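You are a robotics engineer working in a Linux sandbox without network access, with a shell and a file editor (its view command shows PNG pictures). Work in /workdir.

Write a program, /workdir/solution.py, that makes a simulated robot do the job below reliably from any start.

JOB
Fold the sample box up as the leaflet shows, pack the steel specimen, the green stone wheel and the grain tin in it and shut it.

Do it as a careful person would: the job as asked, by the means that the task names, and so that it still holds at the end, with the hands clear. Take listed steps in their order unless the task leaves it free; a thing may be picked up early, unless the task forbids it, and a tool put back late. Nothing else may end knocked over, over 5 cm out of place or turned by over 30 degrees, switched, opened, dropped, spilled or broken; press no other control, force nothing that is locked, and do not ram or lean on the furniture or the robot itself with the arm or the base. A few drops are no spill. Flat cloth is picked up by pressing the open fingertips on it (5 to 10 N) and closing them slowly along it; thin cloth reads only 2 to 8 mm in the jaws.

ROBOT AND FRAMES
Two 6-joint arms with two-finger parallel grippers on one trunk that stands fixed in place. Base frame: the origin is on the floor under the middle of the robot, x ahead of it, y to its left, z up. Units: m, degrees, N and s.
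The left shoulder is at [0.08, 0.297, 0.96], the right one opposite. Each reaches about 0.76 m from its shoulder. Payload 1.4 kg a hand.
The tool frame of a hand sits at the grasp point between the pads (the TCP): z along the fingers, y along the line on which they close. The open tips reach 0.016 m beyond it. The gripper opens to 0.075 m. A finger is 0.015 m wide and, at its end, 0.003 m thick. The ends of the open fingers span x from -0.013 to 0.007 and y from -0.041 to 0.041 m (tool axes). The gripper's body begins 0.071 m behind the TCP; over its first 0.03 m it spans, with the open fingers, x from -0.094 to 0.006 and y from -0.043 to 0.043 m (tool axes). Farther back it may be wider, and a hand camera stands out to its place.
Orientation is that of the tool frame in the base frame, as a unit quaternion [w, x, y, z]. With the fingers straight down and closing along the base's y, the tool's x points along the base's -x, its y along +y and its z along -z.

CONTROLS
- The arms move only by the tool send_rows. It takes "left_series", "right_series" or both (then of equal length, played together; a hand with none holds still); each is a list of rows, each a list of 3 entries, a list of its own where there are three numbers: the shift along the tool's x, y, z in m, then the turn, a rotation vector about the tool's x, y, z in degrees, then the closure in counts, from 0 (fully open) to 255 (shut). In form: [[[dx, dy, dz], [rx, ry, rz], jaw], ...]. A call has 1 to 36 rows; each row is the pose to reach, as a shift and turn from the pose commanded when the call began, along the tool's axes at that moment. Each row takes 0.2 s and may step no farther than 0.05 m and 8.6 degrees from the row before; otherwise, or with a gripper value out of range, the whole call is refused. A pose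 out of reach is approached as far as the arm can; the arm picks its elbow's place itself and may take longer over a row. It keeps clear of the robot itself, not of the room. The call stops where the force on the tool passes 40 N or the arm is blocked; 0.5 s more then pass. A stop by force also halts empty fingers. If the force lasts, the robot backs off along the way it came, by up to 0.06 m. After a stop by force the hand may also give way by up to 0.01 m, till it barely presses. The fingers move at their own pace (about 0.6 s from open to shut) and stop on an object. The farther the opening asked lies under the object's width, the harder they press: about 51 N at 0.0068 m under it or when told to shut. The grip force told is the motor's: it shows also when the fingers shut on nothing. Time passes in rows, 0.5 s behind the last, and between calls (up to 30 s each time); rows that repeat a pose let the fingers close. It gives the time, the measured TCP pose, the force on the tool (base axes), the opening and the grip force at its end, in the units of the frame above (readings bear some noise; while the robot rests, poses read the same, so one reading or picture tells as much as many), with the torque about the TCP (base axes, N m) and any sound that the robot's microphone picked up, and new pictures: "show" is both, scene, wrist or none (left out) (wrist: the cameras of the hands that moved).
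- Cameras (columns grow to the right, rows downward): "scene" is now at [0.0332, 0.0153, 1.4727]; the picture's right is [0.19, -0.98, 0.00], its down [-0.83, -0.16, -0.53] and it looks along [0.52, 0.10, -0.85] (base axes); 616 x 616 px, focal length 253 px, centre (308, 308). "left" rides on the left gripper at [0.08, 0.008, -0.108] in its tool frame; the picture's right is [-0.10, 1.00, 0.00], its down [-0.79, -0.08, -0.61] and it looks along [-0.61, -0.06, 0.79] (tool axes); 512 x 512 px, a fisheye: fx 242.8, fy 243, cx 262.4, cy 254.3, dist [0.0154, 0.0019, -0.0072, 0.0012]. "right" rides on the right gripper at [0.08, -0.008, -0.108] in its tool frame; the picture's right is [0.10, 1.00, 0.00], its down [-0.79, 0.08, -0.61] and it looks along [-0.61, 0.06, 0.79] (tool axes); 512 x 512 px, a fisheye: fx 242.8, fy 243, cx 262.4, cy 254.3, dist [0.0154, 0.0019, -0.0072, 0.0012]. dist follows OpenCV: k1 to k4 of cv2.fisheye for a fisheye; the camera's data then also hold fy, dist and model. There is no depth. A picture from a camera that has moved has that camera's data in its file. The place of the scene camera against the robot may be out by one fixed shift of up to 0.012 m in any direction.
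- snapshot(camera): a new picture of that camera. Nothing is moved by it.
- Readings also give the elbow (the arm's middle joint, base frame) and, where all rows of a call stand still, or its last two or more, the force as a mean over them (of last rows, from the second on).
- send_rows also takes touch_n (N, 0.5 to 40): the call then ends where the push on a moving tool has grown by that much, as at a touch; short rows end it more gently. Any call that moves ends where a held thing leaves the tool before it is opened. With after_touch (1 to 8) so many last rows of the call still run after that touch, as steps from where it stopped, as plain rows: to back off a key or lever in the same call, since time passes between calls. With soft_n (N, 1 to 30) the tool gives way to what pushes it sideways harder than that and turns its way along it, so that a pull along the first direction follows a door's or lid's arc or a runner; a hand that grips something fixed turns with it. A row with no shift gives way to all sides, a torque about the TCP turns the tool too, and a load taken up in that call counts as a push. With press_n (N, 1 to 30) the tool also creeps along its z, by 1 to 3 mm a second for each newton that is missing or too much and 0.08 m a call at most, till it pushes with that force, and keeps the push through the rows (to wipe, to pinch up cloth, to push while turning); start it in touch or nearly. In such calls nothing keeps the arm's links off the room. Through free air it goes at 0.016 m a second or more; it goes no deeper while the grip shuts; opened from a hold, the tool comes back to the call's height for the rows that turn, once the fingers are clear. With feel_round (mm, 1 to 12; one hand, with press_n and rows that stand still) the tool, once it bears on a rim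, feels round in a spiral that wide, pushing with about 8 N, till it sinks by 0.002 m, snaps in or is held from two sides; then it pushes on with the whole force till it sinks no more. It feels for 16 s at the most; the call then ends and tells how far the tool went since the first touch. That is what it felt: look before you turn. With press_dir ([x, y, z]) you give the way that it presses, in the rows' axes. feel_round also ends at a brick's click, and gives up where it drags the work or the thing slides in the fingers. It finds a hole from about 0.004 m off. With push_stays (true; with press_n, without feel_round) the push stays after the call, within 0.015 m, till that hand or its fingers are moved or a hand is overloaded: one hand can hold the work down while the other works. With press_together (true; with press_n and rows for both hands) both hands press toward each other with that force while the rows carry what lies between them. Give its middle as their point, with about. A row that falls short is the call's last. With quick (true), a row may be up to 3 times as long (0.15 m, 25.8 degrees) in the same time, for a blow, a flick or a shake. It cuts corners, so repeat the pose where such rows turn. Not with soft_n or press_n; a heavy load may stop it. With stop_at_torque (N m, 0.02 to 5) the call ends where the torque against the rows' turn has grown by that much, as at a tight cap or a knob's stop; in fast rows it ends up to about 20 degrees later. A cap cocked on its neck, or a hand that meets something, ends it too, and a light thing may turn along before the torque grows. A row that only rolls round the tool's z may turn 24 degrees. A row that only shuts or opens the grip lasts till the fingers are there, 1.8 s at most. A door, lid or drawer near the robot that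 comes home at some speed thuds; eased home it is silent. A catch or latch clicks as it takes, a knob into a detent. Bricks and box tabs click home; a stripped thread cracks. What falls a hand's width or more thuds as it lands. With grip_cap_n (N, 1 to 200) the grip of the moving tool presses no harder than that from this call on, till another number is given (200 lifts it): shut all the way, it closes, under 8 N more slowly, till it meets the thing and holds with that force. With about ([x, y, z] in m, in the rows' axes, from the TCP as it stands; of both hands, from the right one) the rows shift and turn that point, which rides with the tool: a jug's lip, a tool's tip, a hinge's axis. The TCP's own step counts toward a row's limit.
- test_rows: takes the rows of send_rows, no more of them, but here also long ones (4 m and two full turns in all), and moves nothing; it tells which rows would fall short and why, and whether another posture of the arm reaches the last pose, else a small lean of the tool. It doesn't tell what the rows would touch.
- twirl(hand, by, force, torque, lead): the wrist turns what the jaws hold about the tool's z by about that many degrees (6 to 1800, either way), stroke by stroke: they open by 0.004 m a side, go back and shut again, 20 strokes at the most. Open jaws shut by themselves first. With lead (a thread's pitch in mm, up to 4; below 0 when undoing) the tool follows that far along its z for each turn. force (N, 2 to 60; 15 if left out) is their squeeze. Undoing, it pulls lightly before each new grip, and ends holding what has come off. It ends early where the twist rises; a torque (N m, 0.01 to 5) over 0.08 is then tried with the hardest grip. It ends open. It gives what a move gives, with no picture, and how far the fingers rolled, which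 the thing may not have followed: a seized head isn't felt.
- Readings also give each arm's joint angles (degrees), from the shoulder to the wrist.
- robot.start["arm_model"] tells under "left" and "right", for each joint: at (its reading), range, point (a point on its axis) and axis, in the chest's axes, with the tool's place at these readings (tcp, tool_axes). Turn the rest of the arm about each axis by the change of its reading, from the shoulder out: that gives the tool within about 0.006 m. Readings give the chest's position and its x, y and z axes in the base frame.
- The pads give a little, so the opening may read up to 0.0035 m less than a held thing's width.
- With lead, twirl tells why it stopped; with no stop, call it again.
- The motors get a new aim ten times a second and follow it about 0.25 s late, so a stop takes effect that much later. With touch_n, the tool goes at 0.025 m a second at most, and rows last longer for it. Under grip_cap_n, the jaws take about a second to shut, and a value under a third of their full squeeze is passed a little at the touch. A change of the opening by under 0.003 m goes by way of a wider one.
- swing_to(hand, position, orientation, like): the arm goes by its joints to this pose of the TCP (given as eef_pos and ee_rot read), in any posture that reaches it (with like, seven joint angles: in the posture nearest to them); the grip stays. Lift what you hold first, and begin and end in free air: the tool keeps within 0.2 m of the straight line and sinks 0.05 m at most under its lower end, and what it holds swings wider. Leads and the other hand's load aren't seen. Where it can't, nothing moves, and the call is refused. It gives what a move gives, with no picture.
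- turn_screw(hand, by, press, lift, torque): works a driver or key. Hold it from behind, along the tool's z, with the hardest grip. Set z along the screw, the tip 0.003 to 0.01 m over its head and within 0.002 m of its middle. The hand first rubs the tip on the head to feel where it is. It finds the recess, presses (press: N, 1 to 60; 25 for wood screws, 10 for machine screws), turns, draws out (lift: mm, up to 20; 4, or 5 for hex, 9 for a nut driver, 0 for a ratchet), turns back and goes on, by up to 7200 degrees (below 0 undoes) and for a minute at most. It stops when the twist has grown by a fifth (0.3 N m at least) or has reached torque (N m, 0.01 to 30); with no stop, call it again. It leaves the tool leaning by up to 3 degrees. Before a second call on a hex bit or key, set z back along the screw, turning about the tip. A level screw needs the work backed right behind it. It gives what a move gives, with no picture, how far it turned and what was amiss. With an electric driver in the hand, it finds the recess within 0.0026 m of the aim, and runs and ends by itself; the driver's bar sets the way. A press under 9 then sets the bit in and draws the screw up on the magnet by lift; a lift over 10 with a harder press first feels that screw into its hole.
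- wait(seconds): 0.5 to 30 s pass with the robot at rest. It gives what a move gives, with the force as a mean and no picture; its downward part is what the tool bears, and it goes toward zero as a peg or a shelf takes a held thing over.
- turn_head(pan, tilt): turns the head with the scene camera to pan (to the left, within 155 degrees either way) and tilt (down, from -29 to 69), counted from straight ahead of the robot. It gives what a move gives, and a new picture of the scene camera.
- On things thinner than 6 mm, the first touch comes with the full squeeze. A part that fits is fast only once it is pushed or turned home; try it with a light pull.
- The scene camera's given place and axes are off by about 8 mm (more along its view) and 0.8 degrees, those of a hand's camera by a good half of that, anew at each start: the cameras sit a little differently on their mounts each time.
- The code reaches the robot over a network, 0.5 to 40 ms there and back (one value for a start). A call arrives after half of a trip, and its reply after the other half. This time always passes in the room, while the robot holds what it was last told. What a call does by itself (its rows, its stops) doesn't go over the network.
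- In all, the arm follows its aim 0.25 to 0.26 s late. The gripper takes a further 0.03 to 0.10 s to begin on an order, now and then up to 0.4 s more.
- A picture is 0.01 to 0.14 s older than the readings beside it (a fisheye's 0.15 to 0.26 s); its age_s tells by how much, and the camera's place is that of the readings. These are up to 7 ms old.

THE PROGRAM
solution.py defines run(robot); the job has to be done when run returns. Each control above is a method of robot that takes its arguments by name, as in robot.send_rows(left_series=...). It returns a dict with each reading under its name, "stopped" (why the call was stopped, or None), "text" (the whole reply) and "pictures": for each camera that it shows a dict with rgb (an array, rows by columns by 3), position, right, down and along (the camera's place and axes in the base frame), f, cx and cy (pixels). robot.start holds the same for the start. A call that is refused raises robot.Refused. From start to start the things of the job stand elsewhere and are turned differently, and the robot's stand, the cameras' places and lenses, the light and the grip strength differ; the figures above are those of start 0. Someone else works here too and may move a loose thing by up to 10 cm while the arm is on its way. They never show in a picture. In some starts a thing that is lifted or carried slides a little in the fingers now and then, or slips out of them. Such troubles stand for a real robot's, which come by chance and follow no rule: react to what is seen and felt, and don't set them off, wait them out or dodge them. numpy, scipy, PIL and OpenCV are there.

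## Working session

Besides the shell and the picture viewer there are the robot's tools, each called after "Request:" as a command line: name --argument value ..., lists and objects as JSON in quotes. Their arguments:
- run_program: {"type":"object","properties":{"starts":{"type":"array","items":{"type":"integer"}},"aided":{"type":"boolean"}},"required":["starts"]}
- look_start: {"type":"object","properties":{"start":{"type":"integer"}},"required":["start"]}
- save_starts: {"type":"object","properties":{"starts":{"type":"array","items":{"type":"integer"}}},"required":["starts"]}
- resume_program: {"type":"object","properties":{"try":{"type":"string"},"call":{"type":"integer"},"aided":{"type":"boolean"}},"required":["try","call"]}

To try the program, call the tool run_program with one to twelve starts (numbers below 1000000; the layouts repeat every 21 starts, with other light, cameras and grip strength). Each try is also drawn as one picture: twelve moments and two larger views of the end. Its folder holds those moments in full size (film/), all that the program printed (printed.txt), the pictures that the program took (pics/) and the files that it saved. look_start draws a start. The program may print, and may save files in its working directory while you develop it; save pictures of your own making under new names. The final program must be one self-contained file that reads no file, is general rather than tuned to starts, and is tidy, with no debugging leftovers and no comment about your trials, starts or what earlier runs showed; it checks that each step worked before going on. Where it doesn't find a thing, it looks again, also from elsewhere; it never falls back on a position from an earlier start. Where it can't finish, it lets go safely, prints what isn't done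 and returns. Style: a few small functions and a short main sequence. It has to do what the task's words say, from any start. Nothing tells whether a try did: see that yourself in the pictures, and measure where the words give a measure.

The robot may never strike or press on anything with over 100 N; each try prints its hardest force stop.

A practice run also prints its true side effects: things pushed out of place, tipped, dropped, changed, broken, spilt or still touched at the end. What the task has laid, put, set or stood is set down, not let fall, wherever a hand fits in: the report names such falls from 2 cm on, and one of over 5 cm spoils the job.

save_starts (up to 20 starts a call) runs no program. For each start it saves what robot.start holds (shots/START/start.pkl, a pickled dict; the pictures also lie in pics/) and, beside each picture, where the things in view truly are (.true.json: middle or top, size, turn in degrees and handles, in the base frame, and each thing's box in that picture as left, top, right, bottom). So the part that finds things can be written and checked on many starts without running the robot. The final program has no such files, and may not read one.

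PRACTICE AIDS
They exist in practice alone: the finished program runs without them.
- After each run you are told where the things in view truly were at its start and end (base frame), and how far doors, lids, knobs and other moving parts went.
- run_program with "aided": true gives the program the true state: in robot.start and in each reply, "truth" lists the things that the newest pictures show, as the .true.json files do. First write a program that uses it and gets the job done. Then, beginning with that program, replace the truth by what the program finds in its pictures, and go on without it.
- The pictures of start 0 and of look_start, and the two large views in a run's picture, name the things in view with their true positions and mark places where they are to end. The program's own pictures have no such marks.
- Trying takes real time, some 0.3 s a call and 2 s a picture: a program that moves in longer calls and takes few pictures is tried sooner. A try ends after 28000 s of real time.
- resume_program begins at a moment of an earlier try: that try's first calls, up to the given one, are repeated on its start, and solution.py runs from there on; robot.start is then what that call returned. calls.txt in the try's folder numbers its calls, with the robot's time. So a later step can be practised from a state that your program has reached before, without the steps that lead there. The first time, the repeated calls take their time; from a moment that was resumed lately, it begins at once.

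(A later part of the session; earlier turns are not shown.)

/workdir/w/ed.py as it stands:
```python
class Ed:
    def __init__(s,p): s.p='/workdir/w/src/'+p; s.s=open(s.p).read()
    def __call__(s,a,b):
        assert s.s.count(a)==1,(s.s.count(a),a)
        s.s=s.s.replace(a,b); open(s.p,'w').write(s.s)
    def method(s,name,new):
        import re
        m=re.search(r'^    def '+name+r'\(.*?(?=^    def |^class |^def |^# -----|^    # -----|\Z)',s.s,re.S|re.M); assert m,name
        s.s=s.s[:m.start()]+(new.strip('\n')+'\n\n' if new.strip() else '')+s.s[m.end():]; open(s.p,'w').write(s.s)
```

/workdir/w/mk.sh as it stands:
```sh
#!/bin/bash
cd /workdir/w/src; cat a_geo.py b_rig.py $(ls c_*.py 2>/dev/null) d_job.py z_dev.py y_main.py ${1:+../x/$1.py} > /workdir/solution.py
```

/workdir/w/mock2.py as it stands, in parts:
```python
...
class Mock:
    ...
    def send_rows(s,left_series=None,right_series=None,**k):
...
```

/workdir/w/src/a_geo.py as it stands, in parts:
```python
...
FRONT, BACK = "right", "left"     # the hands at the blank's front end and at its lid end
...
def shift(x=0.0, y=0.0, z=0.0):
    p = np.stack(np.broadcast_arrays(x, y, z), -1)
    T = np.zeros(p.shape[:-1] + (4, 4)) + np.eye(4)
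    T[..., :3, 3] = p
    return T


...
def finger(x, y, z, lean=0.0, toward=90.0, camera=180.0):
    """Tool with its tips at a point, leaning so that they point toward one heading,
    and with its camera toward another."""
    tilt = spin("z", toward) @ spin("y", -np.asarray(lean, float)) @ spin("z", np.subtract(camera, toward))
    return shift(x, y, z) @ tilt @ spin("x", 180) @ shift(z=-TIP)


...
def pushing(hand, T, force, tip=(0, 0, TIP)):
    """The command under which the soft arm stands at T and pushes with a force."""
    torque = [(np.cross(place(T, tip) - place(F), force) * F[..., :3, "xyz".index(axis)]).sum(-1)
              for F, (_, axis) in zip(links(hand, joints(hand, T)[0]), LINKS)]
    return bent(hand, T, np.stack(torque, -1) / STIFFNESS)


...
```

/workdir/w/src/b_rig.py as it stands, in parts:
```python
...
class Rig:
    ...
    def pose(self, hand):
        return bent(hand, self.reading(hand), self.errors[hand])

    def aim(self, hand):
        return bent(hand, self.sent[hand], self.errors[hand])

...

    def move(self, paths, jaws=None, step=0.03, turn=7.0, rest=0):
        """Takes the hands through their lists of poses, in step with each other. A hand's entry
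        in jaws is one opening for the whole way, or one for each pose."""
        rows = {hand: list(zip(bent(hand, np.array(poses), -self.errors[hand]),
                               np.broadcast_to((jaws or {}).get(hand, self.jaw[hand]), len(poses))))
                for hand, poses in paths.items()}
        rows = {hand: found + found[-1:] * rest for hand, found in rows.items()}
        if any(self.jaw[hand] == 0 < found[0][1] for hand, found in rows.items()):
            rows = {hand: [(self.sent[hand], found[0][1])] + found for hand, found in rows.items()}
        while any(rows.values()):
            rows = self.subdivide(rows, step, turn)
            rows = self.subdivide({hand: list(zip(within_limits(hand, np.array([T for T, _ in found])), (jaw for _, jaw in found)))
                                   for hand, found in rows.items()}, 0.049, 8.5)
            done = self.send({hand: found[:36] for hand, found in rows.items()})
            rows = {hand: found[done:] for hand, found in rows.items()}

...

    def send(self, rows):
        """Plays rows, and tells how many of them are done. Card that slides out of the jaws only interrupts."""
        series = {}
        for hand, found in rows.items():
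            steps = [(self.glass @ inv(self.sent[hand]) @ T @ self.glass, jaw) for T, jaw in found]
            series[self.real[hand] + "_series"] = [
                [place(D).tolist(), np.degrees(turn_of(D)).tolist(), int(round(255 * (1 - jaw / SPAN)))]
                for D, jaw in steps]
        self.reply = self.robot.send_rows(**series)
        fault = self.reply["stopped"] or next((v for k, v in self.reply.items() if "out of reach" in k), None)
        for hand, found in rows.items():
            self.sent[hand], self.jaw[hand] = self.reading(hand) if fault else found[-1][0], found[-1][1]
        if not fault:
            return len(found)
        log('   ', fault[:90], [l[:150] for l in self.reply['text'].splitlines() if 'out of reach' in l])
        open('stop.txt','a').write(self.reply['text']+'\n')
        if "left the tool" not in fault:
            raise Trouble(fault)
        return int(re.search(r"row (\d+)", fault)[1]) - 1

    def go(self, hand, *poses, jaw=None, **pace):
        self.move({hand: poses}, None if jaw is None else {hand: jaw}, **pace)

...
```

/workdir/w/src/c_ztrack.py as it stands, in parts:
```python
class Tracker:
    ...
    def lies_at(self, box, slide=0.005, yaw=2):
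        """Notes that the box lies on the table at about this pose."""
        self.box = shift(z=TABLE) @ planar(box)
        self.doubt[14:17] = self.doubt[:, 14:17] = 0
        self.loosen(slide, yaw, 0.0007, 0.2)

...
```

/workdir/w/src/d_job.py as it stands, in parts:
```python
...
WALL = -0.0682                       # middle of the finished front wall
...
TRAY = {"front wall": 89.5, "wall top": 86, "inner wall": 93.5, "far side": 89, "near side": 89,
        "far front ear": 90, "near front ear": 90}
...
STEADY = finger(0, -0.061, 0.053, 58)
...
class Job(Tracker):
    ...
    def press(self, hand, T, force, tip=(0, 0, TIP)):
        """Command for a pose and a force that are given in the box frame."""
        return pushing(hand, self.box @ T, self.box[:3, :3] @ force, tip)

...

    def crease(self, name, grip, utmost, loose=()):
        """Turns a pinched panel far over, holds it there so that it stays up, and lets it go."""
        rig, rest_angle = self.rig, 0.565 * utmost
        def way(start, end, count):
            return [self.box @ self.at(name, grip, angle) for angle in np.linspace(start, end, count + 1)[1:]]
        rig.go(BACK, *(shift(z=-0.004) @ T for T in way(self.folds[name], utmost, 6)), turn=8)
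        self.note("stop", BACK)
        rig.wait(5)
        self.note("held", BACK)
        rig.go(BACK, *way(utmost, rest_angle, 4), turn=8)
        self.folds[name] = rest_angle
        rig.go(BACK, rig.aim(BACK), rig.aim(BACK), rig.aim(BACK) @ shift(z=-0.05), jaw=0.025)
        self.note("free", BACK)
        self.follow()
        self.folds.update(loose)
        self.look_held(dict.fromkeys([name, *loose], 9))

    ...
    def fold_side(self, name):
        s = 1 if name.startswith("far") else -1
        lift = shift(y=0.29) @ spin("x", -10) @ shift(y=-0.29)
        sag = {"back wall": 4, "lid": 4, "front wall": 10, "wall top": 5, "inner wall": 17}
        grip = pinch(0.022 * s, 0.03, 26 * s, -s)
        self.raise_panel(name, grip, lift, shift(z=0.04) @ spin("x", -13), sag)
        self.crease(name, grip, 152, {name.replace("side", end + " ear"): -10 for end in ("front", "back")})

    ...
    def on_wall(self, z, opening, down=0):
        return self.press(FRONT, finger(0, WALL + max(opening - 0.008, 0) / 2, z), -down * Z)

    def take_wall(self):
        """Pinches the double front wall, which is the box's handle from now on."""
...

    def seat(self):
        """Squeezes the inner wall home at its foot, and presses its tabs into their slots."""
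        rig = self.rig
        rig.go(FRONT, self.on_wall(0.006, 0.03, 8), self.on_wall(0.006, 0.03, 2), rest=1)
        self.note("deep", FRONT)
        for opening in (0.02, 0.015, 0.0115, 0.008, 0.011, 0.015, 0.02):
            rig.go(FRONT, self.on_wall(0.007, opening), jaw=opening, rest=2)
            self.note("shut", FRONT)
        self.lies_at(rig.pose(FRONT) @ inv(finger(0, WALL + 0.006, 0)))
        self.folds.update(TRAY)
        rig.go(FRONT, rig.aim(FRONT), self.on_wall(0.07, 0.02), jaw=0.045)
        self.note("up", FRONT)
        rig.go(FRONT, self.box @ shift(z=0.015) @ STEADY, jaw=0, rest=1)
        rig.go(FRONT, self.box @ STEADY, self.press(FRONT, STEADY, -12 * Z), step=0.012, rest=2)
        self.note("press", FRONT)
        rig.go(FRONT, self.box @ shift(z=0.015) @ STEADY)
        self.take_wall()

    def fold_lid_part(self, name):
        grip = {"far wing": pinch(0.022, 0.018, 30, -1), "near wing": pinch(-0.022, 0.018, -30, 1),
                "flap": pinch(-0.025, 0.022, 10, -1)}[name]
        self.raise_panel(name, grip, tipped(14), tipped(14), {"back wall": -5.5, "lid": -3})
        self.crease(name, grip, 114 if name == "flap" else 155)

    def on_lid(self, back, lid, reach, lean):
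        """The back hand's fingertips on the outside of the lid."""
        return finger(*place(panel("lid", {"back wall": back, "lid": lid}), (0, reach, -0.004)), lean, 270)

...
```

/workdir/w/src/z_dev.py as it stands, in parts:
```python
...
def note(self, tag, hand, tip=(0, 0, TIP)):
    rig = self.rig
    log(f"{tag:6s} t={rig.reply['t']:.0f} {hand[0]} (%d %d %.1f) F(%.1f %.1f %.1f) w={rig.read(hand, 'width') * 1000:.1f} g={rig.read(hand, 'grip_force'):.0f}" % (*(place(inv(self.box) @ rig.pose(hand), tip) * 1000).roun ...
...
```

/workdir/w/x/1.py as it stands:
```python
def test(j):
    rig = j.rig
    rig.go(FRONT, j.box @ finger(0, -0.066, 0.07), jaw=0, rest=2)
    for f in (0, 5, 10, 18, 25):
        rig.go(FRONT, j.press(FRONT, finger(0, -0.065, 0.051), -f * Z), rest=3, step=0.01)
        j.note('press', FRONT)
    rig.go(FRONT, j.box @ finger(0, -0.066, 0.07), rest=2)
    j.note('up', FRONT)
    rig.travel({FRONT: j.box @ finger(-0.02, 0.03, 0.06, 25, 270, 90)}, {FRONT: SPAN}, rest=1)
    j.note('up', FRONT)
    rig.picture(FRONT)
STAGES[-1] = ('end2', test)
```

```bash
cd /workdir/w; cat > h.sh <<'E'
#!/bin/bash
# h.sh run from to [exclude]: section of one log
sed -n "/$2/,/${3:-ZZZ}/p" /workdir/runs/$1/out.txt | grep -v "${4:-^station\|^hold [0-9]}" | sed 's/ y0 z0 t0//; s/ y0 z1 t0//; s/ box(/ b(/' | cut -c1-170
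E
chmod +x h.sh; ./h.sh 065_start0 '==== back' '==== grain' XX; echo; ./h.sh 065_start1 '==== back' '==== green' XX; echo; ./h.sh 065_start2 '==== end ' '==== seat' XX; ./h.sh 065_start4 '==== seat' '==== far wing';  ./h.sh 065_start4 '==== shut' 'left'
```

```text
==== back (call 241)
station [ 0.395 -0.04 ] -0.0 slack 20.0
under  t=432 l (-3 202 14.6) F(0.9 0.3 -1.0) w=0.2 g=38 b(2 -7) y1 z19 t15 
down   t=433 l (-2 178 49.8) F(0.9 1.1 -1.8) w=0.2 g=38 b(2 -6) y1 z2 t2 lid=12 
rise   t=435 l (-1 70 102.7) F(0.3 1.6 0.4) w=0.2 g=38 b(2 -7) y1 z1 t1 B=82 lid=9 
left   t=441 l (-2 228 80.4) F(-1.4 -0.4 -0.3) w=0.2 g=38 b(2 -8) y1 z1 t0 lid=0 
look252 r 226/19 d(2 -5 0|-0 0 2) T:86/81 I:94/98 B:39/37 lid:1/0 w:84/88 b(0 -2) y-1 z0 t0 I=98 B=37 
==== steel specimen (call 253)
transfer steel specimen left lean 24 0 slack -13.0 18.0 to [ 0.396 -0.012  0.743]
good steel 0.85 at (0.614 0.157) off (-6 -6) y1
grip   t=458 l (208 207 1.4) F(-0.9 0.5 0.0) w=19.8 g=51 b(0 -2) y-1 z0 t0 
lift   t=460 l (194 213 57.9) F(1.4 -0.2 -2.5) w=19.8 g=51 b(0 -2) y-1 z0 t0 
look261 l 200/7 d(2 -5 0|-0 0 -1) T:86/81 I:94/98 w:84/88 b(-2 3) 
set    t=466 l (-5 43 9.9) F(-2.6 2.2 4.9) w=19.8 g=50 b(-2 3) 
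==== green stone wheel (call 265)
transfer green stone wheel left lean 0 0 slack 22.0 19.0 to [ 0.367 -0.068  0.743]
good green 1.00 at (0.421 0.485) off (-6 7)
grip   t=479 l (27 541 4.5) F(0.6 -0.2 1.9) w=48.7 g=51 b(9 49) y2 z0 t0 B=28 lid=-2 flap=52 
lift   t=480 l (22 539 65.3) F(1.0 0.7 -0.9) w=48.7 g=51 b(9 49) y2 z0 t0 
look273 l 11/270 d(-1 -5 0|0 -0 0) T:86/81 I:94/98 B:37/45 w:84/88 FAILED b(-66 -200) y15 z0 t0 B=45 lid=1 flap=61 
refind [-0.106 -0.032  0.   ] -44.42049943356022 0.23509691605782684
set    t=488 l (-37 -4 5.4) F(1.1 -0.2 3.3) w=48.7 g=50 b(-68 -231) y16 z0 t0 B=30 lid=-1 flap=64 
==== grain tin (call 277)

==== back (call 276)
station [ 0.395 -0.04 ] -0.0 slack 20.0
under  t=490 l (-2 201 15.4) F(0.8 -0.3 0.3) w=0.2 g=44 b(0 -3) y0 z20 t15 
down   t=491 l (-2 178 50.5) F(1.1 1.5 -2.8) w=0.2 g=44 b(1 -6) y0 z2 t1 lid=12 
rise   t=493 l (-2 70 103.3) F(-0.3 1.3 -0.1) w=0.2 g=44 b(2 -7) y0 z1 t1 B=82 lid=9 
left   t=499 l (-1 229 82.4) F(0.7 1.0 -0.3) w=0.2 g=44 b(2 -7) lid=0 
look287 r 278/9 d(2 -3 0|-0 -0 0) T:86/75 I:94/104 B:39/38 lid:1/0 b(0 -1) y-1 z0 t0 T=75 I=104 B=38 
==== steel specimen (call 288)
transfer steel specimen left lean 12 0 slack 22.0 19.0 to [ 0.396 -0.012  0.743]
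good steel 0.98 at (0.296 0.482) off (-6 7) y2
grip   t=517 l (-95 533 4.3) F(0.7 0.8 0.7) w=19.6 g=58 b(0 -1) y-1 z0 t0 
lift   t=518 l (-99 531 68.8) F(-0.2 0.0 -1.7) w=19.6 g=58 b(0 -1) y-1 z0 t0 
look296 l 0/346 d(0 0 0|-0 0 0) T:86/76 I:94/103 flap:61/65 FAILED b(-60 -199) B=39 flap=65 
refind [ 0.114 -0.124  0.   ] 0.3606096669815999 0.29146050180973754
look296 l 98/140 d(1 -3 0|0 -0 0) T:86/76 I:94/103 flap:61/65 FAILED b(-174 -74) 
set    t=526 l (-66 104 3.1) F(0.0 0.9 5.3) w=19.6 g=58 b(-204 -124) y-22 z0 t0 T=77 I=102 B=34 
==== green stone wheel (call 300)

==== end (call 169)
station [0.365 0.11 ] -7.0 slack 23.0
hold 30 330 210 slack 16.0
look172 l 298/11 d(3 1 0|-0 -0 0)  b(-2 2) 
hold   t=314 l (-6 29 0.7) F(-2.6 1.3 17.7) w=0.0 g=40 b(-2 2) 
up     t=316 r (9 -137 10.8) F(1.8 -1.6 1.2) w=2.0 g=52 b(-2 1) F=7 I=14 
up     t=316 r (9 -129 31.1) F(0.2 2.7 -3.7) w=2.0 g=52 b(-2 1) F=23 
up     t=317 r (9 -118 46.8) F(-1.1 -0.3 -4.2) w=2.0 g=52 b(-2 1) F=37 T=5 I=16 
up     t=318 r (8 -99 62.8) F(-2.9 -3.1 -3.1) w=2.0 g=52 b(-2 1) S=83 Ef=84 F=59 T=2 I=12 
back   t=323 r (10 -124 42.0) F(1.2 -1.2 -1.1) w=2.0 g=52 b(-2 1) F=34 T=1 
free   t=325 r (6 -152 73.2) F(-0.1 0.2 -0.8) w=24.8 g=0 b(-2 1) F=30 
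==== roll (call 182)
look184 r 200/5 d(0 0 0|0 0 0) F:29/30 T:1/1 I:13/12 b(-2 1) 
roll   t=330 r (0 -135 41.0) F(0.1 0.2 0.8) w=20.0 g=0 b(-2 1) 
roll   t=332 r (0 -112 61.3) F(0.5 -1.3 -1.0) w=29.9 g=0 b(-2 1) F=52 T=3 I=14 
roll   t=333 r (0 -88 73.1) F(-0.5 -2.1 1.5) w=40.3 g=0 b(-2 1) ef=85 F=68 T=5 I=18 
roll   t=334 r (0 -62 76.6) F(0.3 -1.1 1.5) w=46.1 g=1 b(-2 1) Ef=89 ef=89 F=87 
roll   t=335 r (0 -53 68.0) F(-0.3 -3.2 5.2) w=46.4 g=2 b(-2 1) Ef=100 ef=98 F=92 T=13 I=26 
roll   t=336 r (0 -48 62.9) F(-0.3 -1.6 7.0) w=43.8 g=3 b(-2 1) s=81 Ef=106 ef=104 T=26 I=29 
roll   t=338 r (0 -52 63.5) F(0.1 0.1 5.8) w=42.9 g=2 b(-2 1) Ef=94 ef=93 T=24 I=26 
ears   t=346 l (-1 76 43.3) F(0.3 0.9 1.4) w=74.7 g=0 b(-2 1) 
drawn  t=347 l (0 74 36.0) F(0.4 0.0 7.2) w=62.2 g=0 b(-2 1) S=77 s=88 eb=90 
roll   t=348 r (0 -50 59.7) F(-1.0 -2.8 10.1) w=43.0 g=3 b(-2 1) T=23 I=42 
roll   t=349 r (0 -46 53.8) F(-0.7 -6.2 12.3) w=42.8 g=2 b(-2 2) y1 z0 t0 ef=106 T=18 I=70 
alone  t=352 r (0 -61 36.6) F(-0.6 -4.1 9.3) w=42.7 g=2 b(-2 2) y1 z0 t0 S=80 T=24 I=72 
roll   t=354 r (1 -35 42.1) F(-1.0 0.4 8.5) w=35.1 g=2 b(-2 6) y1 z0 t0 ef=90 T=22 I=93 
    stopped in row 4 (right hand): the held thing left the tool; the commanded pose is now the []
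roll   t=357 r (1 -40 21.6) F(-1.4 1.5 7.9) w=32.0 g=5 b(-1 2) y1 z0 t0 S=85 Ef=90 T=26 I=116 
    stopped in row 3 (right hand): the held thing left the tool; the commanded pose is now the []
    stopped in row 2 (right hand): the held thing left the tool; the commanded pose is now the []
roll   t=360 r (1 -47 2.1) F(-1.1 -1.3 7.9) w=29.8 g=1 b(-2 -5) y1 z0 t0 T=24 I=124 
==== seat (call 207)
==== seat (call 202)
deep   t=366 r (-1 -66 5.9) F(-1.8 -2.8 0.6) w=30.0 g=3 b(2 -9) T=97 
    stopped in row 3 (right hand): the held thing left the tool; the commanded pose is now the []
shut   t=368 r (0 -60 6.6) F(-0.2 -0.7 1.1) w=19.2 g=13 b(3 2) F=89 T=79 I=88 
    stopped in row 2 (right hand): the held thing left the tool; the commanded pose is now the []
shut   t=370 r (1 -63 8.5) F(-0.6 -0.2 0.1) w=15.2 g=0 b(3 3) T=72 I=101 
shut   t=372 r (1 -64 8.0) F(0.7 -0.0 0.3) w=11.2 g=0 b(2 4) T=78 
shut   t=373 r (0 -66 7.0) F(-0.1 -0.1 1.0) w=8.6 g=36 b(2 3) T=79 
shut   t=374 r (0 -66 7.2) F(-0.1 -0.5 -0.2) w=10.7 g=0 b(2 2) I=100 
shut   t=376 r (2 -63 7.3) F(-1.1 -0.4 -0.8) w=14.9 g=0 b(2 2) 
shut   t=377 r (1 -63 7.3) F(-0.7 -0.5 0.4) w=19.8 g=0 b(2 2) 
up     t=378 r (0 -62 65.8) F(-1.9 -1.9 0.4) w=44.8 g=0 b(0 2) 
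   SOUND heard: click, click ['heard']
press  t=383 r (0 -63 51.1) F(0.5 -0.3 11.9) w=0.0 g=43 b(0 2) T=81 I=98 
wall   t=390 r (3 -66 26.6) F(1.1 -0.1 1.5) w=8.8 g=56 b(0 1) 
==== far wing (call 220)
==== shut (call 304)
look307 r 275/23 d(-2 3 0|-0 0 1) T:86/81 I:94/98 B:36/35 lid:-1/-1 b(2 0) B=35 lid=-1 flap=59 
steady t=557 r (0 -62 48.3) F(-0.8 -0.1 7.2) w=0.0 g=43 b(2 0) 
rise   t=560 l (-3 66 101.6) F(-0.7 0.0 -1.2) w=0.0 g=42 b(2 0) B=90 lid=5 
fall   t=561 l (-4 28 116.4) F(-0.4 1.9 -0.4) w=0.0 g=42 b(2 0) T=82 lid=30 
fall   t=562 l (-3 -1 105.7) F(-0.7 2.7 0.4) w=0.0 g=43 b(2 0) lid=50 
fall   t=565 l (-3 -16 88.2) F(-2.0 0.8 1.4) w=0.0 g=43 b(2 -1) lid=64 
look315 r 167/12 d(-1 -1 0|0 0 -0) B:89/90 lid:67/64 flap:60/59 b(4 0) 
tuck   t=568 r (3 -55 83.6) F(1.1 -2.6 1.4) w=0.0 g=44 b(4 0) B=88 lid=66 flap=95 
in     t=569 r (2 -56 53.4) F(0.1 -1.7 -1.0) w=0.0 g=44 b(4 0) B=86 lid=82 flap=100 
off    t=570 r (0 -96 59.4) F(-1.4 0.8 0.2) w=0.0 g=44 b(4 0) flap=92 
home   t=572 l (-4 -26 43.4) F(-1.6 4.8 8.9) w=0.0 g=43 b(4 0) B=91 lid=92 flap=88 
left   t=579 l (0 -42 131.4) F(0.2 -0.0 0.2) w=0.0 g=42 b(4 0) B=88 lid=94 
```

```bash
cd /workdir/runs; for r in 065_start{0,1,2,4}; do sed -n '/==== far side/,/==== near back/p' $r/out.txt | grep "^stop\|^free\|^down" | sed 's/ y0 z0 t0//; s/ y0 z1 t0//' | cut -c1-130; done; for r in 065_start{0,1,4}; do sed -n '/^ears/,/==== far wing/p' $r/out.txt | grep -v "stopped" | awk '{printf "%s:", $1; for(i=1;i<=NF;i++) if ($i ~ /^(S|s|T|I|F|w)=/ || $i ~ /click/) printf "%s ", $i; printf "| "} END {print ""}' | sed 's/w=[0-9.]* |/|/g' | cut -c1-600; done
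```

```text
down   t=144 l (86 -20 29.6) F(0.8 -0.7 2.9) w=2.5 g=51 box(-4 -7) S=74 Ef=-1 Eb=0 F=-0 T=8 I=28 B=0 lid=-0 
stop   t=147 l (55 -25 20.8) F(-3.1 3.9 5.1) w=4.4 g=51 box(3 -11) y-1 z1 t0 S=142 Ef=-8 Eb=-8 eb=1 I=27 
free   t=158 l (88 0 73.6) F(1.1 -1.8 0.0) w=25.0 g=0 box(2 -8) y-1 z1 t0 S=86 Ef=-14 Eb=-14 
down   t=168 l (-82 -20 33.4) F(0.8 0.0 0.5) w=2.1 g=51 box(11 -4) y-2 z2 t1 s=72 ef=-1 eb=-0 F=-6 T=9 I=30 B=2 
stop   t=170 l (-54 -17 17.1) F(-3.3 4.8 1.8) w=3.9 g=51 box(4 -4) y-1 z1 t0 s=142 ef=-7 eb=-7 F=0 T=7 I=28 B=-1 lid=0 
free   t=181 l (-85 -1 74.9) F(1.1 -1.5 -0.2) w=24.9 g=0 box(4 -4) y-1 z1 t0 s=85 ef=-11 eb=-11 
down   t=195 l (84 -20 31.9) F(-1.4 0.9 2.9) w=1.7 g=58 box(-6 -1) y0 z1 t1 S=72 s=1 Ef=-1 F=1 T=9 I=26 B=-1 lid=0 
stop   t=198 l (55 -25 22.8) F(-2.5 4.7 5.5) w=4.2 g=58 box(2 -9) y-2 z1 t0 S=143 Ef=-11 ef=1 Eb=-10 eb=1 
free   t=209 l (88 -2 75.2) F(-0.2 -0.7 -0.4) w=25.0 g=0 box(1 -6) y-1 z1 t0 S=87 Ef=-15 Eb=-16 
down   t=219 l (-88 -20 29.5) F(0.9 -2.1 -0.3) w=2.1 g=58 box(2 -2) y-2 z3 t1 s=72 ef=-1 F=-2 T=9 I=28 B=0 
stop   t=222 l (-59 -20 18.0) F(-5.0 3.9 3.3) w=3.6 g=58 box(3 -3) y-2 z1 t0 s=143 ef=-8 eb=-8 F=0 I=26 lid=0 
free   t=232 l (-86 -3 74.6) F(0.0 -1.0 0.1) w=25.3 g=0 box(2 -3) y-1 z1 t0 s=86 ef=-11 eb=-11 B=-1 
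down   t=169 l (84 -23 34.7) F(-0.0 0.2 3.9) w=2.1 g=52 box(-8 -8) S=72 s=1 Ef=-1 F=0 T=9 I=28 B=-0 lid=-0 
stop   t=172 l (55 -27 24.8) F(-2.4 3.8 5.3) w=4.5 g=52 box(0 -14) y-2 z0 t0 S=142 Ef=-9 ef=1 Eb=-8 eb=1 
free   t=182 l (87 -1 72.4) F(1.4 -0.6 0.3) w=25.2 g=0 box(-1 -12) y-2 z1 t0 S=86 Ef=-13 Eb=-14 
down   t=192 l (-88 -21 31.3) F(0.2 -0.4 -0.6) w=1.6 g=52 box(0 -6) s=73 ef=-1 F=0 T=8 I=28 B=-0 
stop   t=195 l (-57 -20 21.0) F(-4.5 3.6 3.3) w=3.7 g=53 box(-1 -6) y0 z1 t1 s=142 ef=-8 eb=-8 B=-1 lid=0 
free   t=206 l (-87 -3 75.1) F(0.6 -1.2 -0.3) w=25.3 g=0 box(-2 -6) s=86 ef=-12 eb=-12 
down   t=170 l (87 -23 34.4) F(1.2 0.5 3.5) w=1.7 g=57 box(-3 -5) S=73 Ef=-1 F=0 T=9 I=27 B=-1 lid=-0 
stop   t=173 l (55 -27 22.5) F(-3.2 2.7 5.4) w=4.2 g=57 box(2 -10) y-1 z0 t0 S=142 Ef=-9 ef=1 Eb=-7 eb=1 
free   t=183 l (86 -3 73.5) F(1.5 -2.4 -1.0) w=25.1 g=0 box(2 -9) y-1 z1 t0 S=86 Ef=-13 Eb=-13 
down   t=193 l (-86 -25 33.8) F(-0.4 -1.4 0.5) w=1.9 g=57 box(4 -3) y-1 z3 t2 s=73 ef=-1 eb=-0 F=-7 T=10 I=31 B=2 
stop   t=196 l (-55 -25 21.0) F(-3.7 1.7 5.3) w=3.5 g=57 box(3 -1) y-1 z1 t0 s=142 ef=-8 eb=-8 F=-0 T=7 I=28 B=0 lid=0 
free   t=206 l (-86 -1 75.9) F(0.3 0.4 -1.5) w=25.0 g=0 box(2 -1) s=86 ef=-12 eb=-12 
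ears:| drawn:w=62.4 s=89 | roll:w=43.2 T=49 I=30 | roll:w=42.8 T=47 I=44 | alone:w=42.8 T=53 | roll:w=35.1 S=90 T=97 I=49 | roll:w=30.9 T=96 I=56 | roll:w=31.8 I=55 | ====:| deep:| shut:w=19.9 T=70 I=107 | shut:| shut:w=11.2 T=77 I=102 | shut:w=8.8 T=78 | shut:w=10.6 I=101 | shut:| shut:| up:| SOUND:click, click | press:w=0.0 T=81 I=98 | wall:w=8.6 I=99 | ====:| 
ears:| drawn:w=62.8 S=76 s=86 T=12 | roll:w=42.6 T=22 I=26 | roll:w=42.6 S=79 T=46 | alone:w=42.5 T=52 | roll:w=34.9 S=88 T=73 | roll:w=31.0 S=90 s=90 T=98 I=55 | roll:w=30.2 I=58 | ====:| deep:w=30.1 I=57 | shut:w=20.1 T=81 I=86 | shut:w=15.1 T=71 I=105 | shut:| shut:w=8.4 I=110 | shut:w=11.4 I=106 | shut:| shut:| up:| press:| wall:w=8.3 T=75 I=105 | ====:| 
ears:| drawn:w=62.5 s=88 T=23 | roll:w=42.8 T=47 I=28 | roll:w=42.7 T=52 I=35 | alone:w=42.6 T=59 | roll:w=34.7 S=90 T=98 I=43 | roll:w=31.5 I=55 | roll:w=29.8 I=58 | ====:| deep:w=30.0 T=97 | shut:w=19.2 F=89 T=79 I=88 | shut:w=15.2 T=72 I=101 | shut:w=11.2 T=78 | shut:w=8.6 T=79 | shut:w=10.7 I=100 | shut:| shut:| up:| SOUND:click, click | press:w=0.0 T=81 I=98 | wall:| ====:| 
```

```bash
cd /workdir/w; grep "====" ../runs/065_start1/out.txt | tr '\n' ' '; grep "====" ../runs/065_start2/out.txt | tr '\n' ' '; python3 - <<'E'
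from ed import Ed
b=Ed('b_rig.py')
b('''turn=7.0, rest=0):''','''turn=7.0, rest=0, **options):''')
b('''for hand, found in rows.items()})
            rows = {hand: found[done:]''','''for hand, found in rows.items()}, options)
            rows = {hand: found[done:]''')
b('def send(self, rows):','def send(self, rows, options):')
b('self.robot.send_rows(**series)','self.robot.send_rows(**series, **options)')
d=Ed('d_job.py')
d.method('seat','''
    def seat(self):
        """Squeezes the inner wall home at its foot, and presses its tabs into their slots."""
        rig = self.rig
        rig.go(FRONT, self.on_wall(0.006, 0.03, 8), self.on_wall(0.006, 0.03, 2), rest=1)
        self.note("deep", FRONT)
        for opening in (0.02, 0.015, 0.01):
            rig.go(FRONT, self.on_wall(0.007, opening), jaw=opening, rest=2)
            self.note("shut", FRONT)
        self.lies_at(rig.pose(FRONT) @ inv(finger(0, WALL, 0)))
        self.folds.update(TRAY)
        rig.go(FRONT, rig.aim(FRONT), self.on_wall(0.028, 0), jaw=0.025)
        self.note("up", FRONT)
        rig.go(FRONT, rig.aim(FRONT), jaw=0, grip_cap_n=6, rest=2)
        self.note("light", FRONT)
        for z, f in ((0.022, 8), (0.016, 14), (0.01, 20)):
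            rig.go(FRONT, self.on_wall(z, 0, f), step=0.015, rest=1)
            self.note("slide", FRONT)
        rig.go(FRONT, self.on_wall(0.01, 0))
        rig.go(FRONT, self.on_wall(0.07, 0.02), jaw=0.045, grip_cap_n=200)
        self.note("up", FRONT)
        rig.go(FRONT, self.box @ shift(z=0.015) @ STEADY, jaw=0, rest=1)
        rig.go(FRONT, self.box @ STEADY, self.press(FRONT, STEADY, -12 * Z), step=0.012, rest=2)
        self.note("press", FRONT)
        rig.go(FRONT, self.box @ shift(z=0.015) @ STEADY)
        self.take_wall()
''')
d('''    def crease(self, name, grip, utmost, loose=()):''','''    def crease(self, name, grip, utmost, loose=(), down=1.5):''')
d('''        rig.go(BACK, *(shift(z=-0.004) @ T for T in way(self.folds[name], utmost, 6)), turn=8)
''','''        over = way(self.folds[name], utmost, 6)
        rig.go(BACK, *(pushing(BACK, T, -force * Z) for T, force in zip(over, [1.5] * 5 + [down])), turn=8)
''')
d('self.crease(name, grip, 152, {name.replace("side", end + " ear"): -10 for end in ("front", "back")})','self.crease(name, grip, 155, {name.replace("side", end + " ear"): -14 for end in ("front", "back")}, 12)')
E
cat > x/4.py <<'E'
STAGES = STAGES[:[n for n, _ in STAGES].index('seat') + 1]
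E
./mk.sh 4
```

```text
==== size (call 1) ==== set out (call 31) ==== handle (call 75) ==== far side (call 106) ==== near side (call 118) ==== near back ear (call 130) ==== far back ear (call 143) ==== set (call 156) ==== near front ear (call 158) ==== far front ear (call 171) ==== end (call 184) ==== roll (call 197) ==== seat (call 219) ==== far wing (call 240) ==== near wing (call 252) ==== flap (call 264) ==== back (call 276) ==== steel specimen (call 288) ==== green stone wheel (call 300) ==== grain tin (call 312) ==== size (call 1) ==== set out (call 29) ==== handle (call 60) ==== far side (call 91) ==== near side (call 103) ==== near back ear (call 115) ==== far back ear (call 128) ==== set (call 141) ==== near front ear (call 143) ==== far front ear (call 156) ==== end (call 169) ==== roll (call 182) ==== seat (call 207) 
```

Request:
resume_program --try "065_start1" --call 219 --aided true

```text
start 1: the program ran to its end; ended at 415 s after 20 calls; force stops 0; side effects: sample box front is still touched; sample box inner is still touched; picture: runs/066_start1/film.png
truly, at the start (base frame, m): sample box middle [0.327, 0.007, 0.741], turned 151.0 degrees; steel specimen middle [0.34, -0.325, 0.75], turned 123.0 degrees; sample box inside top [0.327, 0.005, 0.743], turned 151.0 degrees; green stone wheel middle [0.448, -0.263, 0.749], turned 102.0 degrees; grain tin middle [0.252, 0.206, 0.749], turned -16.0 degrees; sample box right side middle [0.235, 0.057, 0.741], turned to -0.0 degrees (shut 90.0, open 0.0); sample box left lid wing middle [0.321, -0.205, 0.741], turned to 0.0 degrees (shut 90.0, open 0.0); sample box right front ear middle [0.281, 0.143, 0.741], turned to -0.0 degrees (shut 90.0, open 0.0); sample box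 right back ear middle [0.189, -0.026, 0.741], turned to 0.0 degrees (shut 90.0, open 0.0); sample box lid middle [0.238, -0.157, 0.741], turned to -0.0 degrees (shut 90.0, open 0.0); sample box left back ear middle [0.375, -0.127, 0.741], turned to 0.0 degrees (shut 90.0, open 0.0); sample box front wall middle [0.373, 0.091, 0.741], turned to -0.0 degrees (shut 90.0, open 0.0); sample box back wall middle [0.282, -0.077, 0.741], turned to -0.0 degrees (shut 90.0, open 0.0); sample box lid flap middle [0.197, -0.232, 0.741], turned to 0.0 degrees (shut 90.0, open 0.0); sample box wall top middle [0.386, 0.115, 0.741], turned to -0.0 degrees (shut 90.0, open 0.0); sample box inner wall middle [0.399, 0.139, 0.741], turned to 0.0 degrees (shut 90.0, open 0.0)
truly, at the end (base frame, m): sample box middle [0.353, -0.096, 0.742], turned -172.0 degrees; steel specimen middle [0.303, -0.475, 0.75], turned 137.0 degrees; sample box inside top [0.354, -0.098, 0.743], turned -172.0 degrees; green stone wheel middle [0.45, -0.472, 0.749], turned 60.0 degrees; grain tin middle [0.259, 0.365, 0.749], turned 65.0 degrees; sample box wall top middle [0.344, -0.028, 0.79], turned to 84.7 degrees (shut 90.0, open 0.0); sample box inner wall middle [0.344, -0.031, 0.766], turned to 95.8 degrees (shut 90.0, open 0.0); sample box front wall middle [0.344, -0.025, 0.766], turned to 89.5 degrees (shut 90.0, open 0.0); sample box left front ear middle [0.396, -0.021, 0.766], turned to 89.6 degrees (shut 90.0, open 0.0); sample box right front ear middle [0.292, -0.035, 0.766], turned to 89.6 degrees (shut 90.0, open 0.0); sample box left side middle [0.434, -0.085, 0.766], turned to 90.1 degrees (shut 90.0, open 0.0); sample box right side middle [0.272, -0.107, 0.766], turned to 89.0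 degrees (shut 90.0, open 0.0); sample box lid middle [0.379, -0.281, 0.742], turned to -0.0 degrees (shut 90.0, open 0.0); sample box back wall middle [0.366, -0.191, 0.742], turned to -0.0 degrees (shut 90.0, open 0.0); sample box left back ear middle [0.417, -0.159, 0.766], turned to 84.7 degrees (shut 90.0, open 0.0); sample box right back ear middle [0.308, -0.172, 0.766], turned to 87.2 degrees (shut 90.0, open 0.0)
truly, parts that move: sample box right side turns from 90 (shut) to 0 (open) degrees: -0 at the start, -0 to 147.7 on the way, 89 at the end; sample box left lid wing turns from 90 (shut) to 0 (open) degrees: 0 at the start, 0 to 0.6 on the way, 0.6 at the end; sample box right front ear turns from 90 (shut) to 0 (open) degrees: -0 at the start, -26.8 to 141.1 on the way, 89.6 at the end; sample box right back ear turns from 90 (shut) to 0 (open) degrees: 0 at the start, -27.3 to 152 on the way, 87.2 at the end; sample box lid turns from 90 (shut) to 0 (open) degrees: -0 at the start, -0.1 to 4 on the way, -0 at the end; sample box left back ear turns from 90 (shut) to 0 (open) degrees: 0 at the start, -36.8 to 147.7 on the way, 84.7 at the end; sample box front wall turns from 90 (shut) to 0 (open) degrees: -0 at the start, -2.1 to 92.4 on the way, 89.5 at the end; sample box back wall turns from 90 (shut) to 0 (open) degrees: -0 at the start, -0.8 to 4 on the way, -0 at the end
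```

Request:
resume_program --try "065_start2" --call 91 --aided true

```text
start 2: the program ran to its end; ended at 392 s after 134 calls; force stops 0; side effects: sample box front is still touched; sample box inner is still touched; picture: runs/067_start2/film.png
truly, at the start (base frame, m): sample box middle [0.444, 0.047, 0.741], turned -27.0 degrees; steel specimen middle [0.344, -0.19, 0.75], turned 116.0 degrees; sample box inside top [0.444, 0.049, 0.743], turned -27.0 degrees; green stone wheel middle [0.44, -0.276, 0.749], turned -58.0 degrees; grain tin middle [0.371, 0.327, 0.749], turned -88.0 degrees; sample box left side middle [0.349, 0.094, 0.741], turned to -0.0 degrees (shut 90.0, open 0.0); sample box left back ear middle [0.392, 0.179, 0.741], turned to 0.0 degrees (shut 90.0, open 0.0); sample box left front ear middle [0.306, 0.007, 0.741], turned to -0.0 degrees (shut 90.0, open 0.0); sample box inner wall middle [0.376, -0.087, 0.741], turned to 0.0 degrees (shut 90.0, open 0.0); sample box left lid wing middle [0.443, 0.259, 0.741], turned to 0.0 degrees (shut 90.0, open 0.0); sample box wall top middle [0.388, -0.063, 0.741], turned to -0.0 degrees (shut 90.0, open 0.0); sample box back wall middle [0.486, 0.133, 0.741], turned to -0.0 degrees (shut 90.0, open 0.0); sample box front wall middle [0.401, -0.039, 0.741], turned to -0.0 degrees (shut 90.0, open 0.0); sample box lid middle [0.527, 0.214, 0.741], turned to 0.0 degrees (shut 90.0, open 0.0); sample box right front ear middle [0.494, -0.087, 0.741], turned to -0.0 degrees (shut 90.0, open 0.0); sample box right side middle [0.538, 0.0, 0.741], turned to -0.0 degrees (shut 90.0, open 0.0)
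truly, at the end (base frame, m): sample box middle [0.341, 0.041, 0.742], turned -8.0 degrees; steel specimen middle [0.347, -0.397, 0.75], turned 179.0 degrees; sample box inside top [0.341, 0.042, 0.743], turned -8.0 degrees; green stone wheel middle [0.493, -0.338, 0.749], turned -19.0 degrees; grain tin middle [0.425, 0.472, 0.749], turned -53.0 degrees; sample box wall top middle [0.332, -0.027, 0.79], turned to 85.4 degrees (shut 90.0, open 0.0); sample box inner wall middle [0.332, -0.024, 0.766], turned to 95.1 degrees (shut 90.0, open 0.0); sample box front wall middle [0.331, -0.031, 0.766], turned to 89.5 degrees (shut 90.0, open 0.0); sample box right front ear middle [0.383, -0.034, 0.766], turned to 89.6 degrees (shut 90.0, open 0.0); sample box left front ear middle [0.28, -0.02, 0.766], turned to 89.6 degrees (shut 90.0, open 0.0); sample box right side middle [0.421, 0.03, 0.766], turned to 90.0 degrees (shut 90.0, open 0.0); sample box left side middle [0.26, 0.051, 0.766], turned to 89.9 degrees (shut 90.0, open 0.0); sample box lid middle [0.365, 0.225, 0.742], turned to -0.1 degrees (shut 90.0, open 0.0); sample box back wall middle [0.353, 0.136, 0.742], turned to -0.4 degrees (shut 90.0, open 0.0); sample box right back ear middle [0.404, 0.103, 0.766], turned to 85.8 degrees (shut 90.0, open 0.0); sample box left back ear middle [0.296, 0.117, 0.766], turned to 86.9 degrees (shut 90.0, open 0.0)
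truly, parts that move: sample box left side turns from 90 (shut) to 0 (open) degrees: -0 at the start, -0 to 151.6 on the way, 89.9 at the end; sample box left back ear turns from 90 (shut) to 0 (open) degrees: 0 at the start, -41.3 to 151.3 on the way, 86.9 at the end; sample box left front ear turns from 90 (shut) to 0 (open) degrees: -0 at the start, -40.8 to 141 on the way, 89.6 at the end; sample box inner wall turns from 90 (shut) to 0 (open) degrees: 0 at the start, 0 to 104 on the way, 95.1 at the end; sample box left lid wing turns from 90 (shut) to 0 (open) degrees: 0 at the start, 0 to 1.1 on the way, 1 at the end; sample box wall top turns from 90 (shut) to 0 (open) degrees: -0 at the start, -0 to 98.2 on the way, 85.4 at the end; sample box back wall turns from 90 (shut) to 0 (open) degrees: -0 at the start, -0.8 to 4.7 on the way, -0.4 at the end; sample box front wall turns from 90 (shut) to 0 (open) degrees: -0 at the start, -3 to 91.5 on the way, 89.5 at the end
```

```bash
cd /workdir/w; ./h.sh 066_start1 '==== seat'; ./h.sh 067_start2 '==== far side' '==== near back' | grep "^stop\|^held\|^free\|TROU"; ./h.sh 067_start2 '==== roll' 
```

```text
==== seat (call 220)
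deep   t=388 r (-1 -63 3.6) F(0.2 -0.8 1.7) w=30.0 g=2 b(-1 -10) S=90 s=90 Ef=90 ef=90 Eb=86 eb=88 F=89 T=96 I=58 
shut   t=389 r (0 -61 4.9) F(0.5 0.9 -0.1) w=21.5 g=9 b(-1 -3) y0 z1 t1 T=85 I=80 
    stopped in row 3 (left hand): the held thing left the tool; the commanded pose is now the  []
shut   t=391 r (0 -63 5.0) F(-0.1 -0.2 -0.6) w=15.1 g=2 b(-1 -2) T=73 I=100 
    stopped in row 3 (left hand): the held thing left the tool; the commanded pose is now the  []
shut   t=394 r (0 -66 7.9) F(0.2 0.4 0.3) w=9.8 g=2 b(-2 -1) T=78 I=102 
up     t=395 r (-1 -69 24.4) F(1.1 0.4 0.0) w=24.9 g=0 b(-1 -3) 
light  t=397 r (0 -69 27.3) F(-1.0 -0.7 0.0) w=9.3 g=8 b(-1 -4) 
   SOUND heard: click, click ['heard']
slide  t=398 r (0 -68 25.0) F(0.5 -0.5 9.5) w=9.3 g=8 b(-1 -4) T=80 I=100 
slide  t=400 r (2 -68 10.9) F(0.5 0.5 10.1) w=9.3 g=8 b(0 -3) T=84 I=97 
slide  t=401 r (3 -69 0.7) F(-0.2 1.1 16.0) w=9.2 g=7 b(0 -3) T=86 I=95 
up     t=404 r (2 -65 66.2) F(-0.7 -2.9 0.6) w=45.4 g=0 b(-1 -4) 
press  t=409 r (0 -64 47.8) F(1.2 1.0 11.9) w=0.0 g=44 b(-1 -4) 
wall   t=415 r (1 -66 26.2) F(-0.7 0.6 -0.9) w=8.8 g=59 b(-3 -2) 
stop   t=173 l (51 -23 18.3) F(-6.5 2.9 18.2) w=4.6 g=53 b(-3 -8) S=146 Ef=-14 Eb=-13 eb=1 
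held   t=178 l (48 -23 12.8) F(-2.0 0.2 11.3) w=2.0 g=52 b(-3 -8) S=155 Ef=-54 Eb=-54 
free   t=183 l (85 -1 72.7) F(-1.2 -0.7 -0.6) w=25.0 g=0 b(-2 -8) S=89 Ef=-25 Eb=-25 
stop   t=196 l (-53 -20 16.7) F(-4.7 5.2 16.4) w=3.7 g=52 b(1 -4) s=145 ef=-12 eb=-12 F=0 T=8 I=28 lid=0 
held   t=202 l (-51 -20 13.0) F(0.8 0.0 12.7) w=2.1 g=49 b(1 -4) s=152 ef=-41 eb=-41 
free   t=207 l (-85 -3 75.4) F(0.8 -1.3 -0.7) w=25.0 g=0 b(-1 -4) s=88 ef=-18 eb=-18 B=-1 
==== roll (call 183)
look185 r 208/22 d(0 -1 0|0 0 0) F:29/31 T:1/0 I:13/12 S:89/85 b(-2 0) y1 z0 t0 
roll   t=335 r (2 -135 41.1) F(0.2 -1.0 0.2) w=19.8 g=0 b(-2 0) y1 z0 t0 F=32 
roll   t=336 r (0 -112 60.1) F(0.2 -0.5 -1.4) w=29.9 g=0 b(-2 0) y1 z0 t0 F=52 T=2 I=14 
roll   t=337 r (0 -89 72.0) F(1.2 -1.3 1.0) w=40.1 g=0 b(-2 0) y1 z0 t0 ef=86 F=70 T=5 I=17 
roll   t=338 r (0 -63 74.9) F(-0.5 -1.4 1.9) w=46.2 g=1 b(-2 0) y1 z0 t0 Ef=89 ef=89 F=88 I=18 
roll   t=339 r (0 -54 67.3) F(0.7 -3.0 5.4) w=46.3 g=2 b(-2 0) y1 z0 t0 Ef=95 ef=94 F=91 T=14 I=27 
roll   t=341 r (0 -48 61.3) F(0.1 -1.8 6.6) w=43.9 g=2 b(-2 0) y1 z0 t0 Ef=102 ef=99 T=32 I=29 
roll   t=342 r (0 -52 61.5) F(-0.4 -0.7 6.1) w=42.8 g=2 b(-2 0) y1 z0 t0 Ef=93 ef=93 T=30 I=27 
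ears   t=350 l (-3 78 42.7) F(0.4 0.1 1.1) w=75.0 g=0 b(-2 0) y1 z0 t0 
drawn  t=351 l (-18 82 22.3) F(-0.3 0.5 1.2) w=63.1 g=0 b(-2 0) y1 z0 t0 
roll   t=352 r (0 -47 53.7) F(-0.3 1.1 7.4) w=42.9 g=3 b(-2 0) y1 z0 t0 Ef=96 T=53 I=28 
roll   t=353 r (0 -45 48.5) F(0.3 -4.0 11.4) w=42.8 g=2 b(-2 1) y1 z0 t0 ef=97 T=64 I=32 
alone  t=357 r (0 -60 33.1) F(-0.2 -2.1 9.4) w=42.8 g=2 b(-2 1) y1 z0 t0 T=66 
roll   t=358 r (0 -43 28.7) F(-0.4 1.3 5.5) w=34.9 g=1 b(-2 1) y1 z0 t0 S=90 s=90 Ef=92 ef=92 T=98 I=38 
roll   t=360 r (-2 -51 8.2) F(-0.3 0.4 3.7) w=31.3 g=1 b(-3 -10) y1 z0 t0 I=53 
    stopped in row 3 (right hand): the held thing left the tool; the commanded pose is now the []
roll   t=362 r (-1 -53 2.1) F(0.7 0.1 8.2) w=31.0 g=4 b(-3 -12) y1 z0 t0 T=91 I=63 
==== seat (call 206)
deep   t=364 r (-2 -65 3.1) F(-1.1 -0.8 -1.3) w=31.0 g=4 b(-3 -9) y1 z1 t0 F=88 
    stopped in row 3 (right hand): the held thing left the tool; the commanded pose is now the []
shut   t=366 r (0 -61 5.6) F(1.9 1.4 -0.7) w=18.6 g=7 b(-2 1) y1 z1 t0 T=78 I=91 
shut   t=368 r (0 -63 5.9) F(0.4 1.8 0.3) w=15.2 g=2 b(-3 0) y2 z1 t0 T=73 I=100 
    stopped in row 3 (right hand): the held thing left the tool; the commanded pose is now the []
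shut   t=370 r (0 -66 5.0) F(1.5 1.8 -0.4) w=9.9 g=1 b(-3 1) y2 z1 t0 T=77 I=103 
up     t=372 r (-2 -70 25.8) F(1.0 0.8 0.7) w=25.0 g=0 b(-4 -2) y2 z1 t0 I=102 
light  t=375 r (0 -68 29.0) F(-0.1 -0.2 -0.6) w=9.7 g=7 b(-3 -2) y2 z1 t0 T=78 
   SOUND heard: click, click ['heard']
slide  t=376 r (0 -69 26.0) F(-0.3 0.2 9.0) w=9.7 g=7 b(-3 -2) y2 z0 t0 T=80 I=100 
slide  t=377 r (2 -68 12.9) F(-0.7 0.4 10.5) w=9.7 g=6 b(-2 -1) y2 z1 t0 T=85 I=96 
slide  t=378 r (3 -70 1.3) F(-0.2 -0.7 16.3) w=9.2 g=6 b(0 -3) y2 z0 t0 T=86 I=94 
up     t=380 r (0 -65 66.1) F(-0.2 -0.0 -0.7) w=45.3 g=0 b(-4 -4) y2 z0 t0 
press  t=385 r (-2 -64 47.8) F(-0.2 0.5 10.8) w=0.1 g=40 b(-4 -4) y2 z0 t0 
wall   t=392 r (1 -67 26.4) F(0.7 -0.6 1.0) w=8.8 g=52 b(-5 -1) y1 z1 t0 
```

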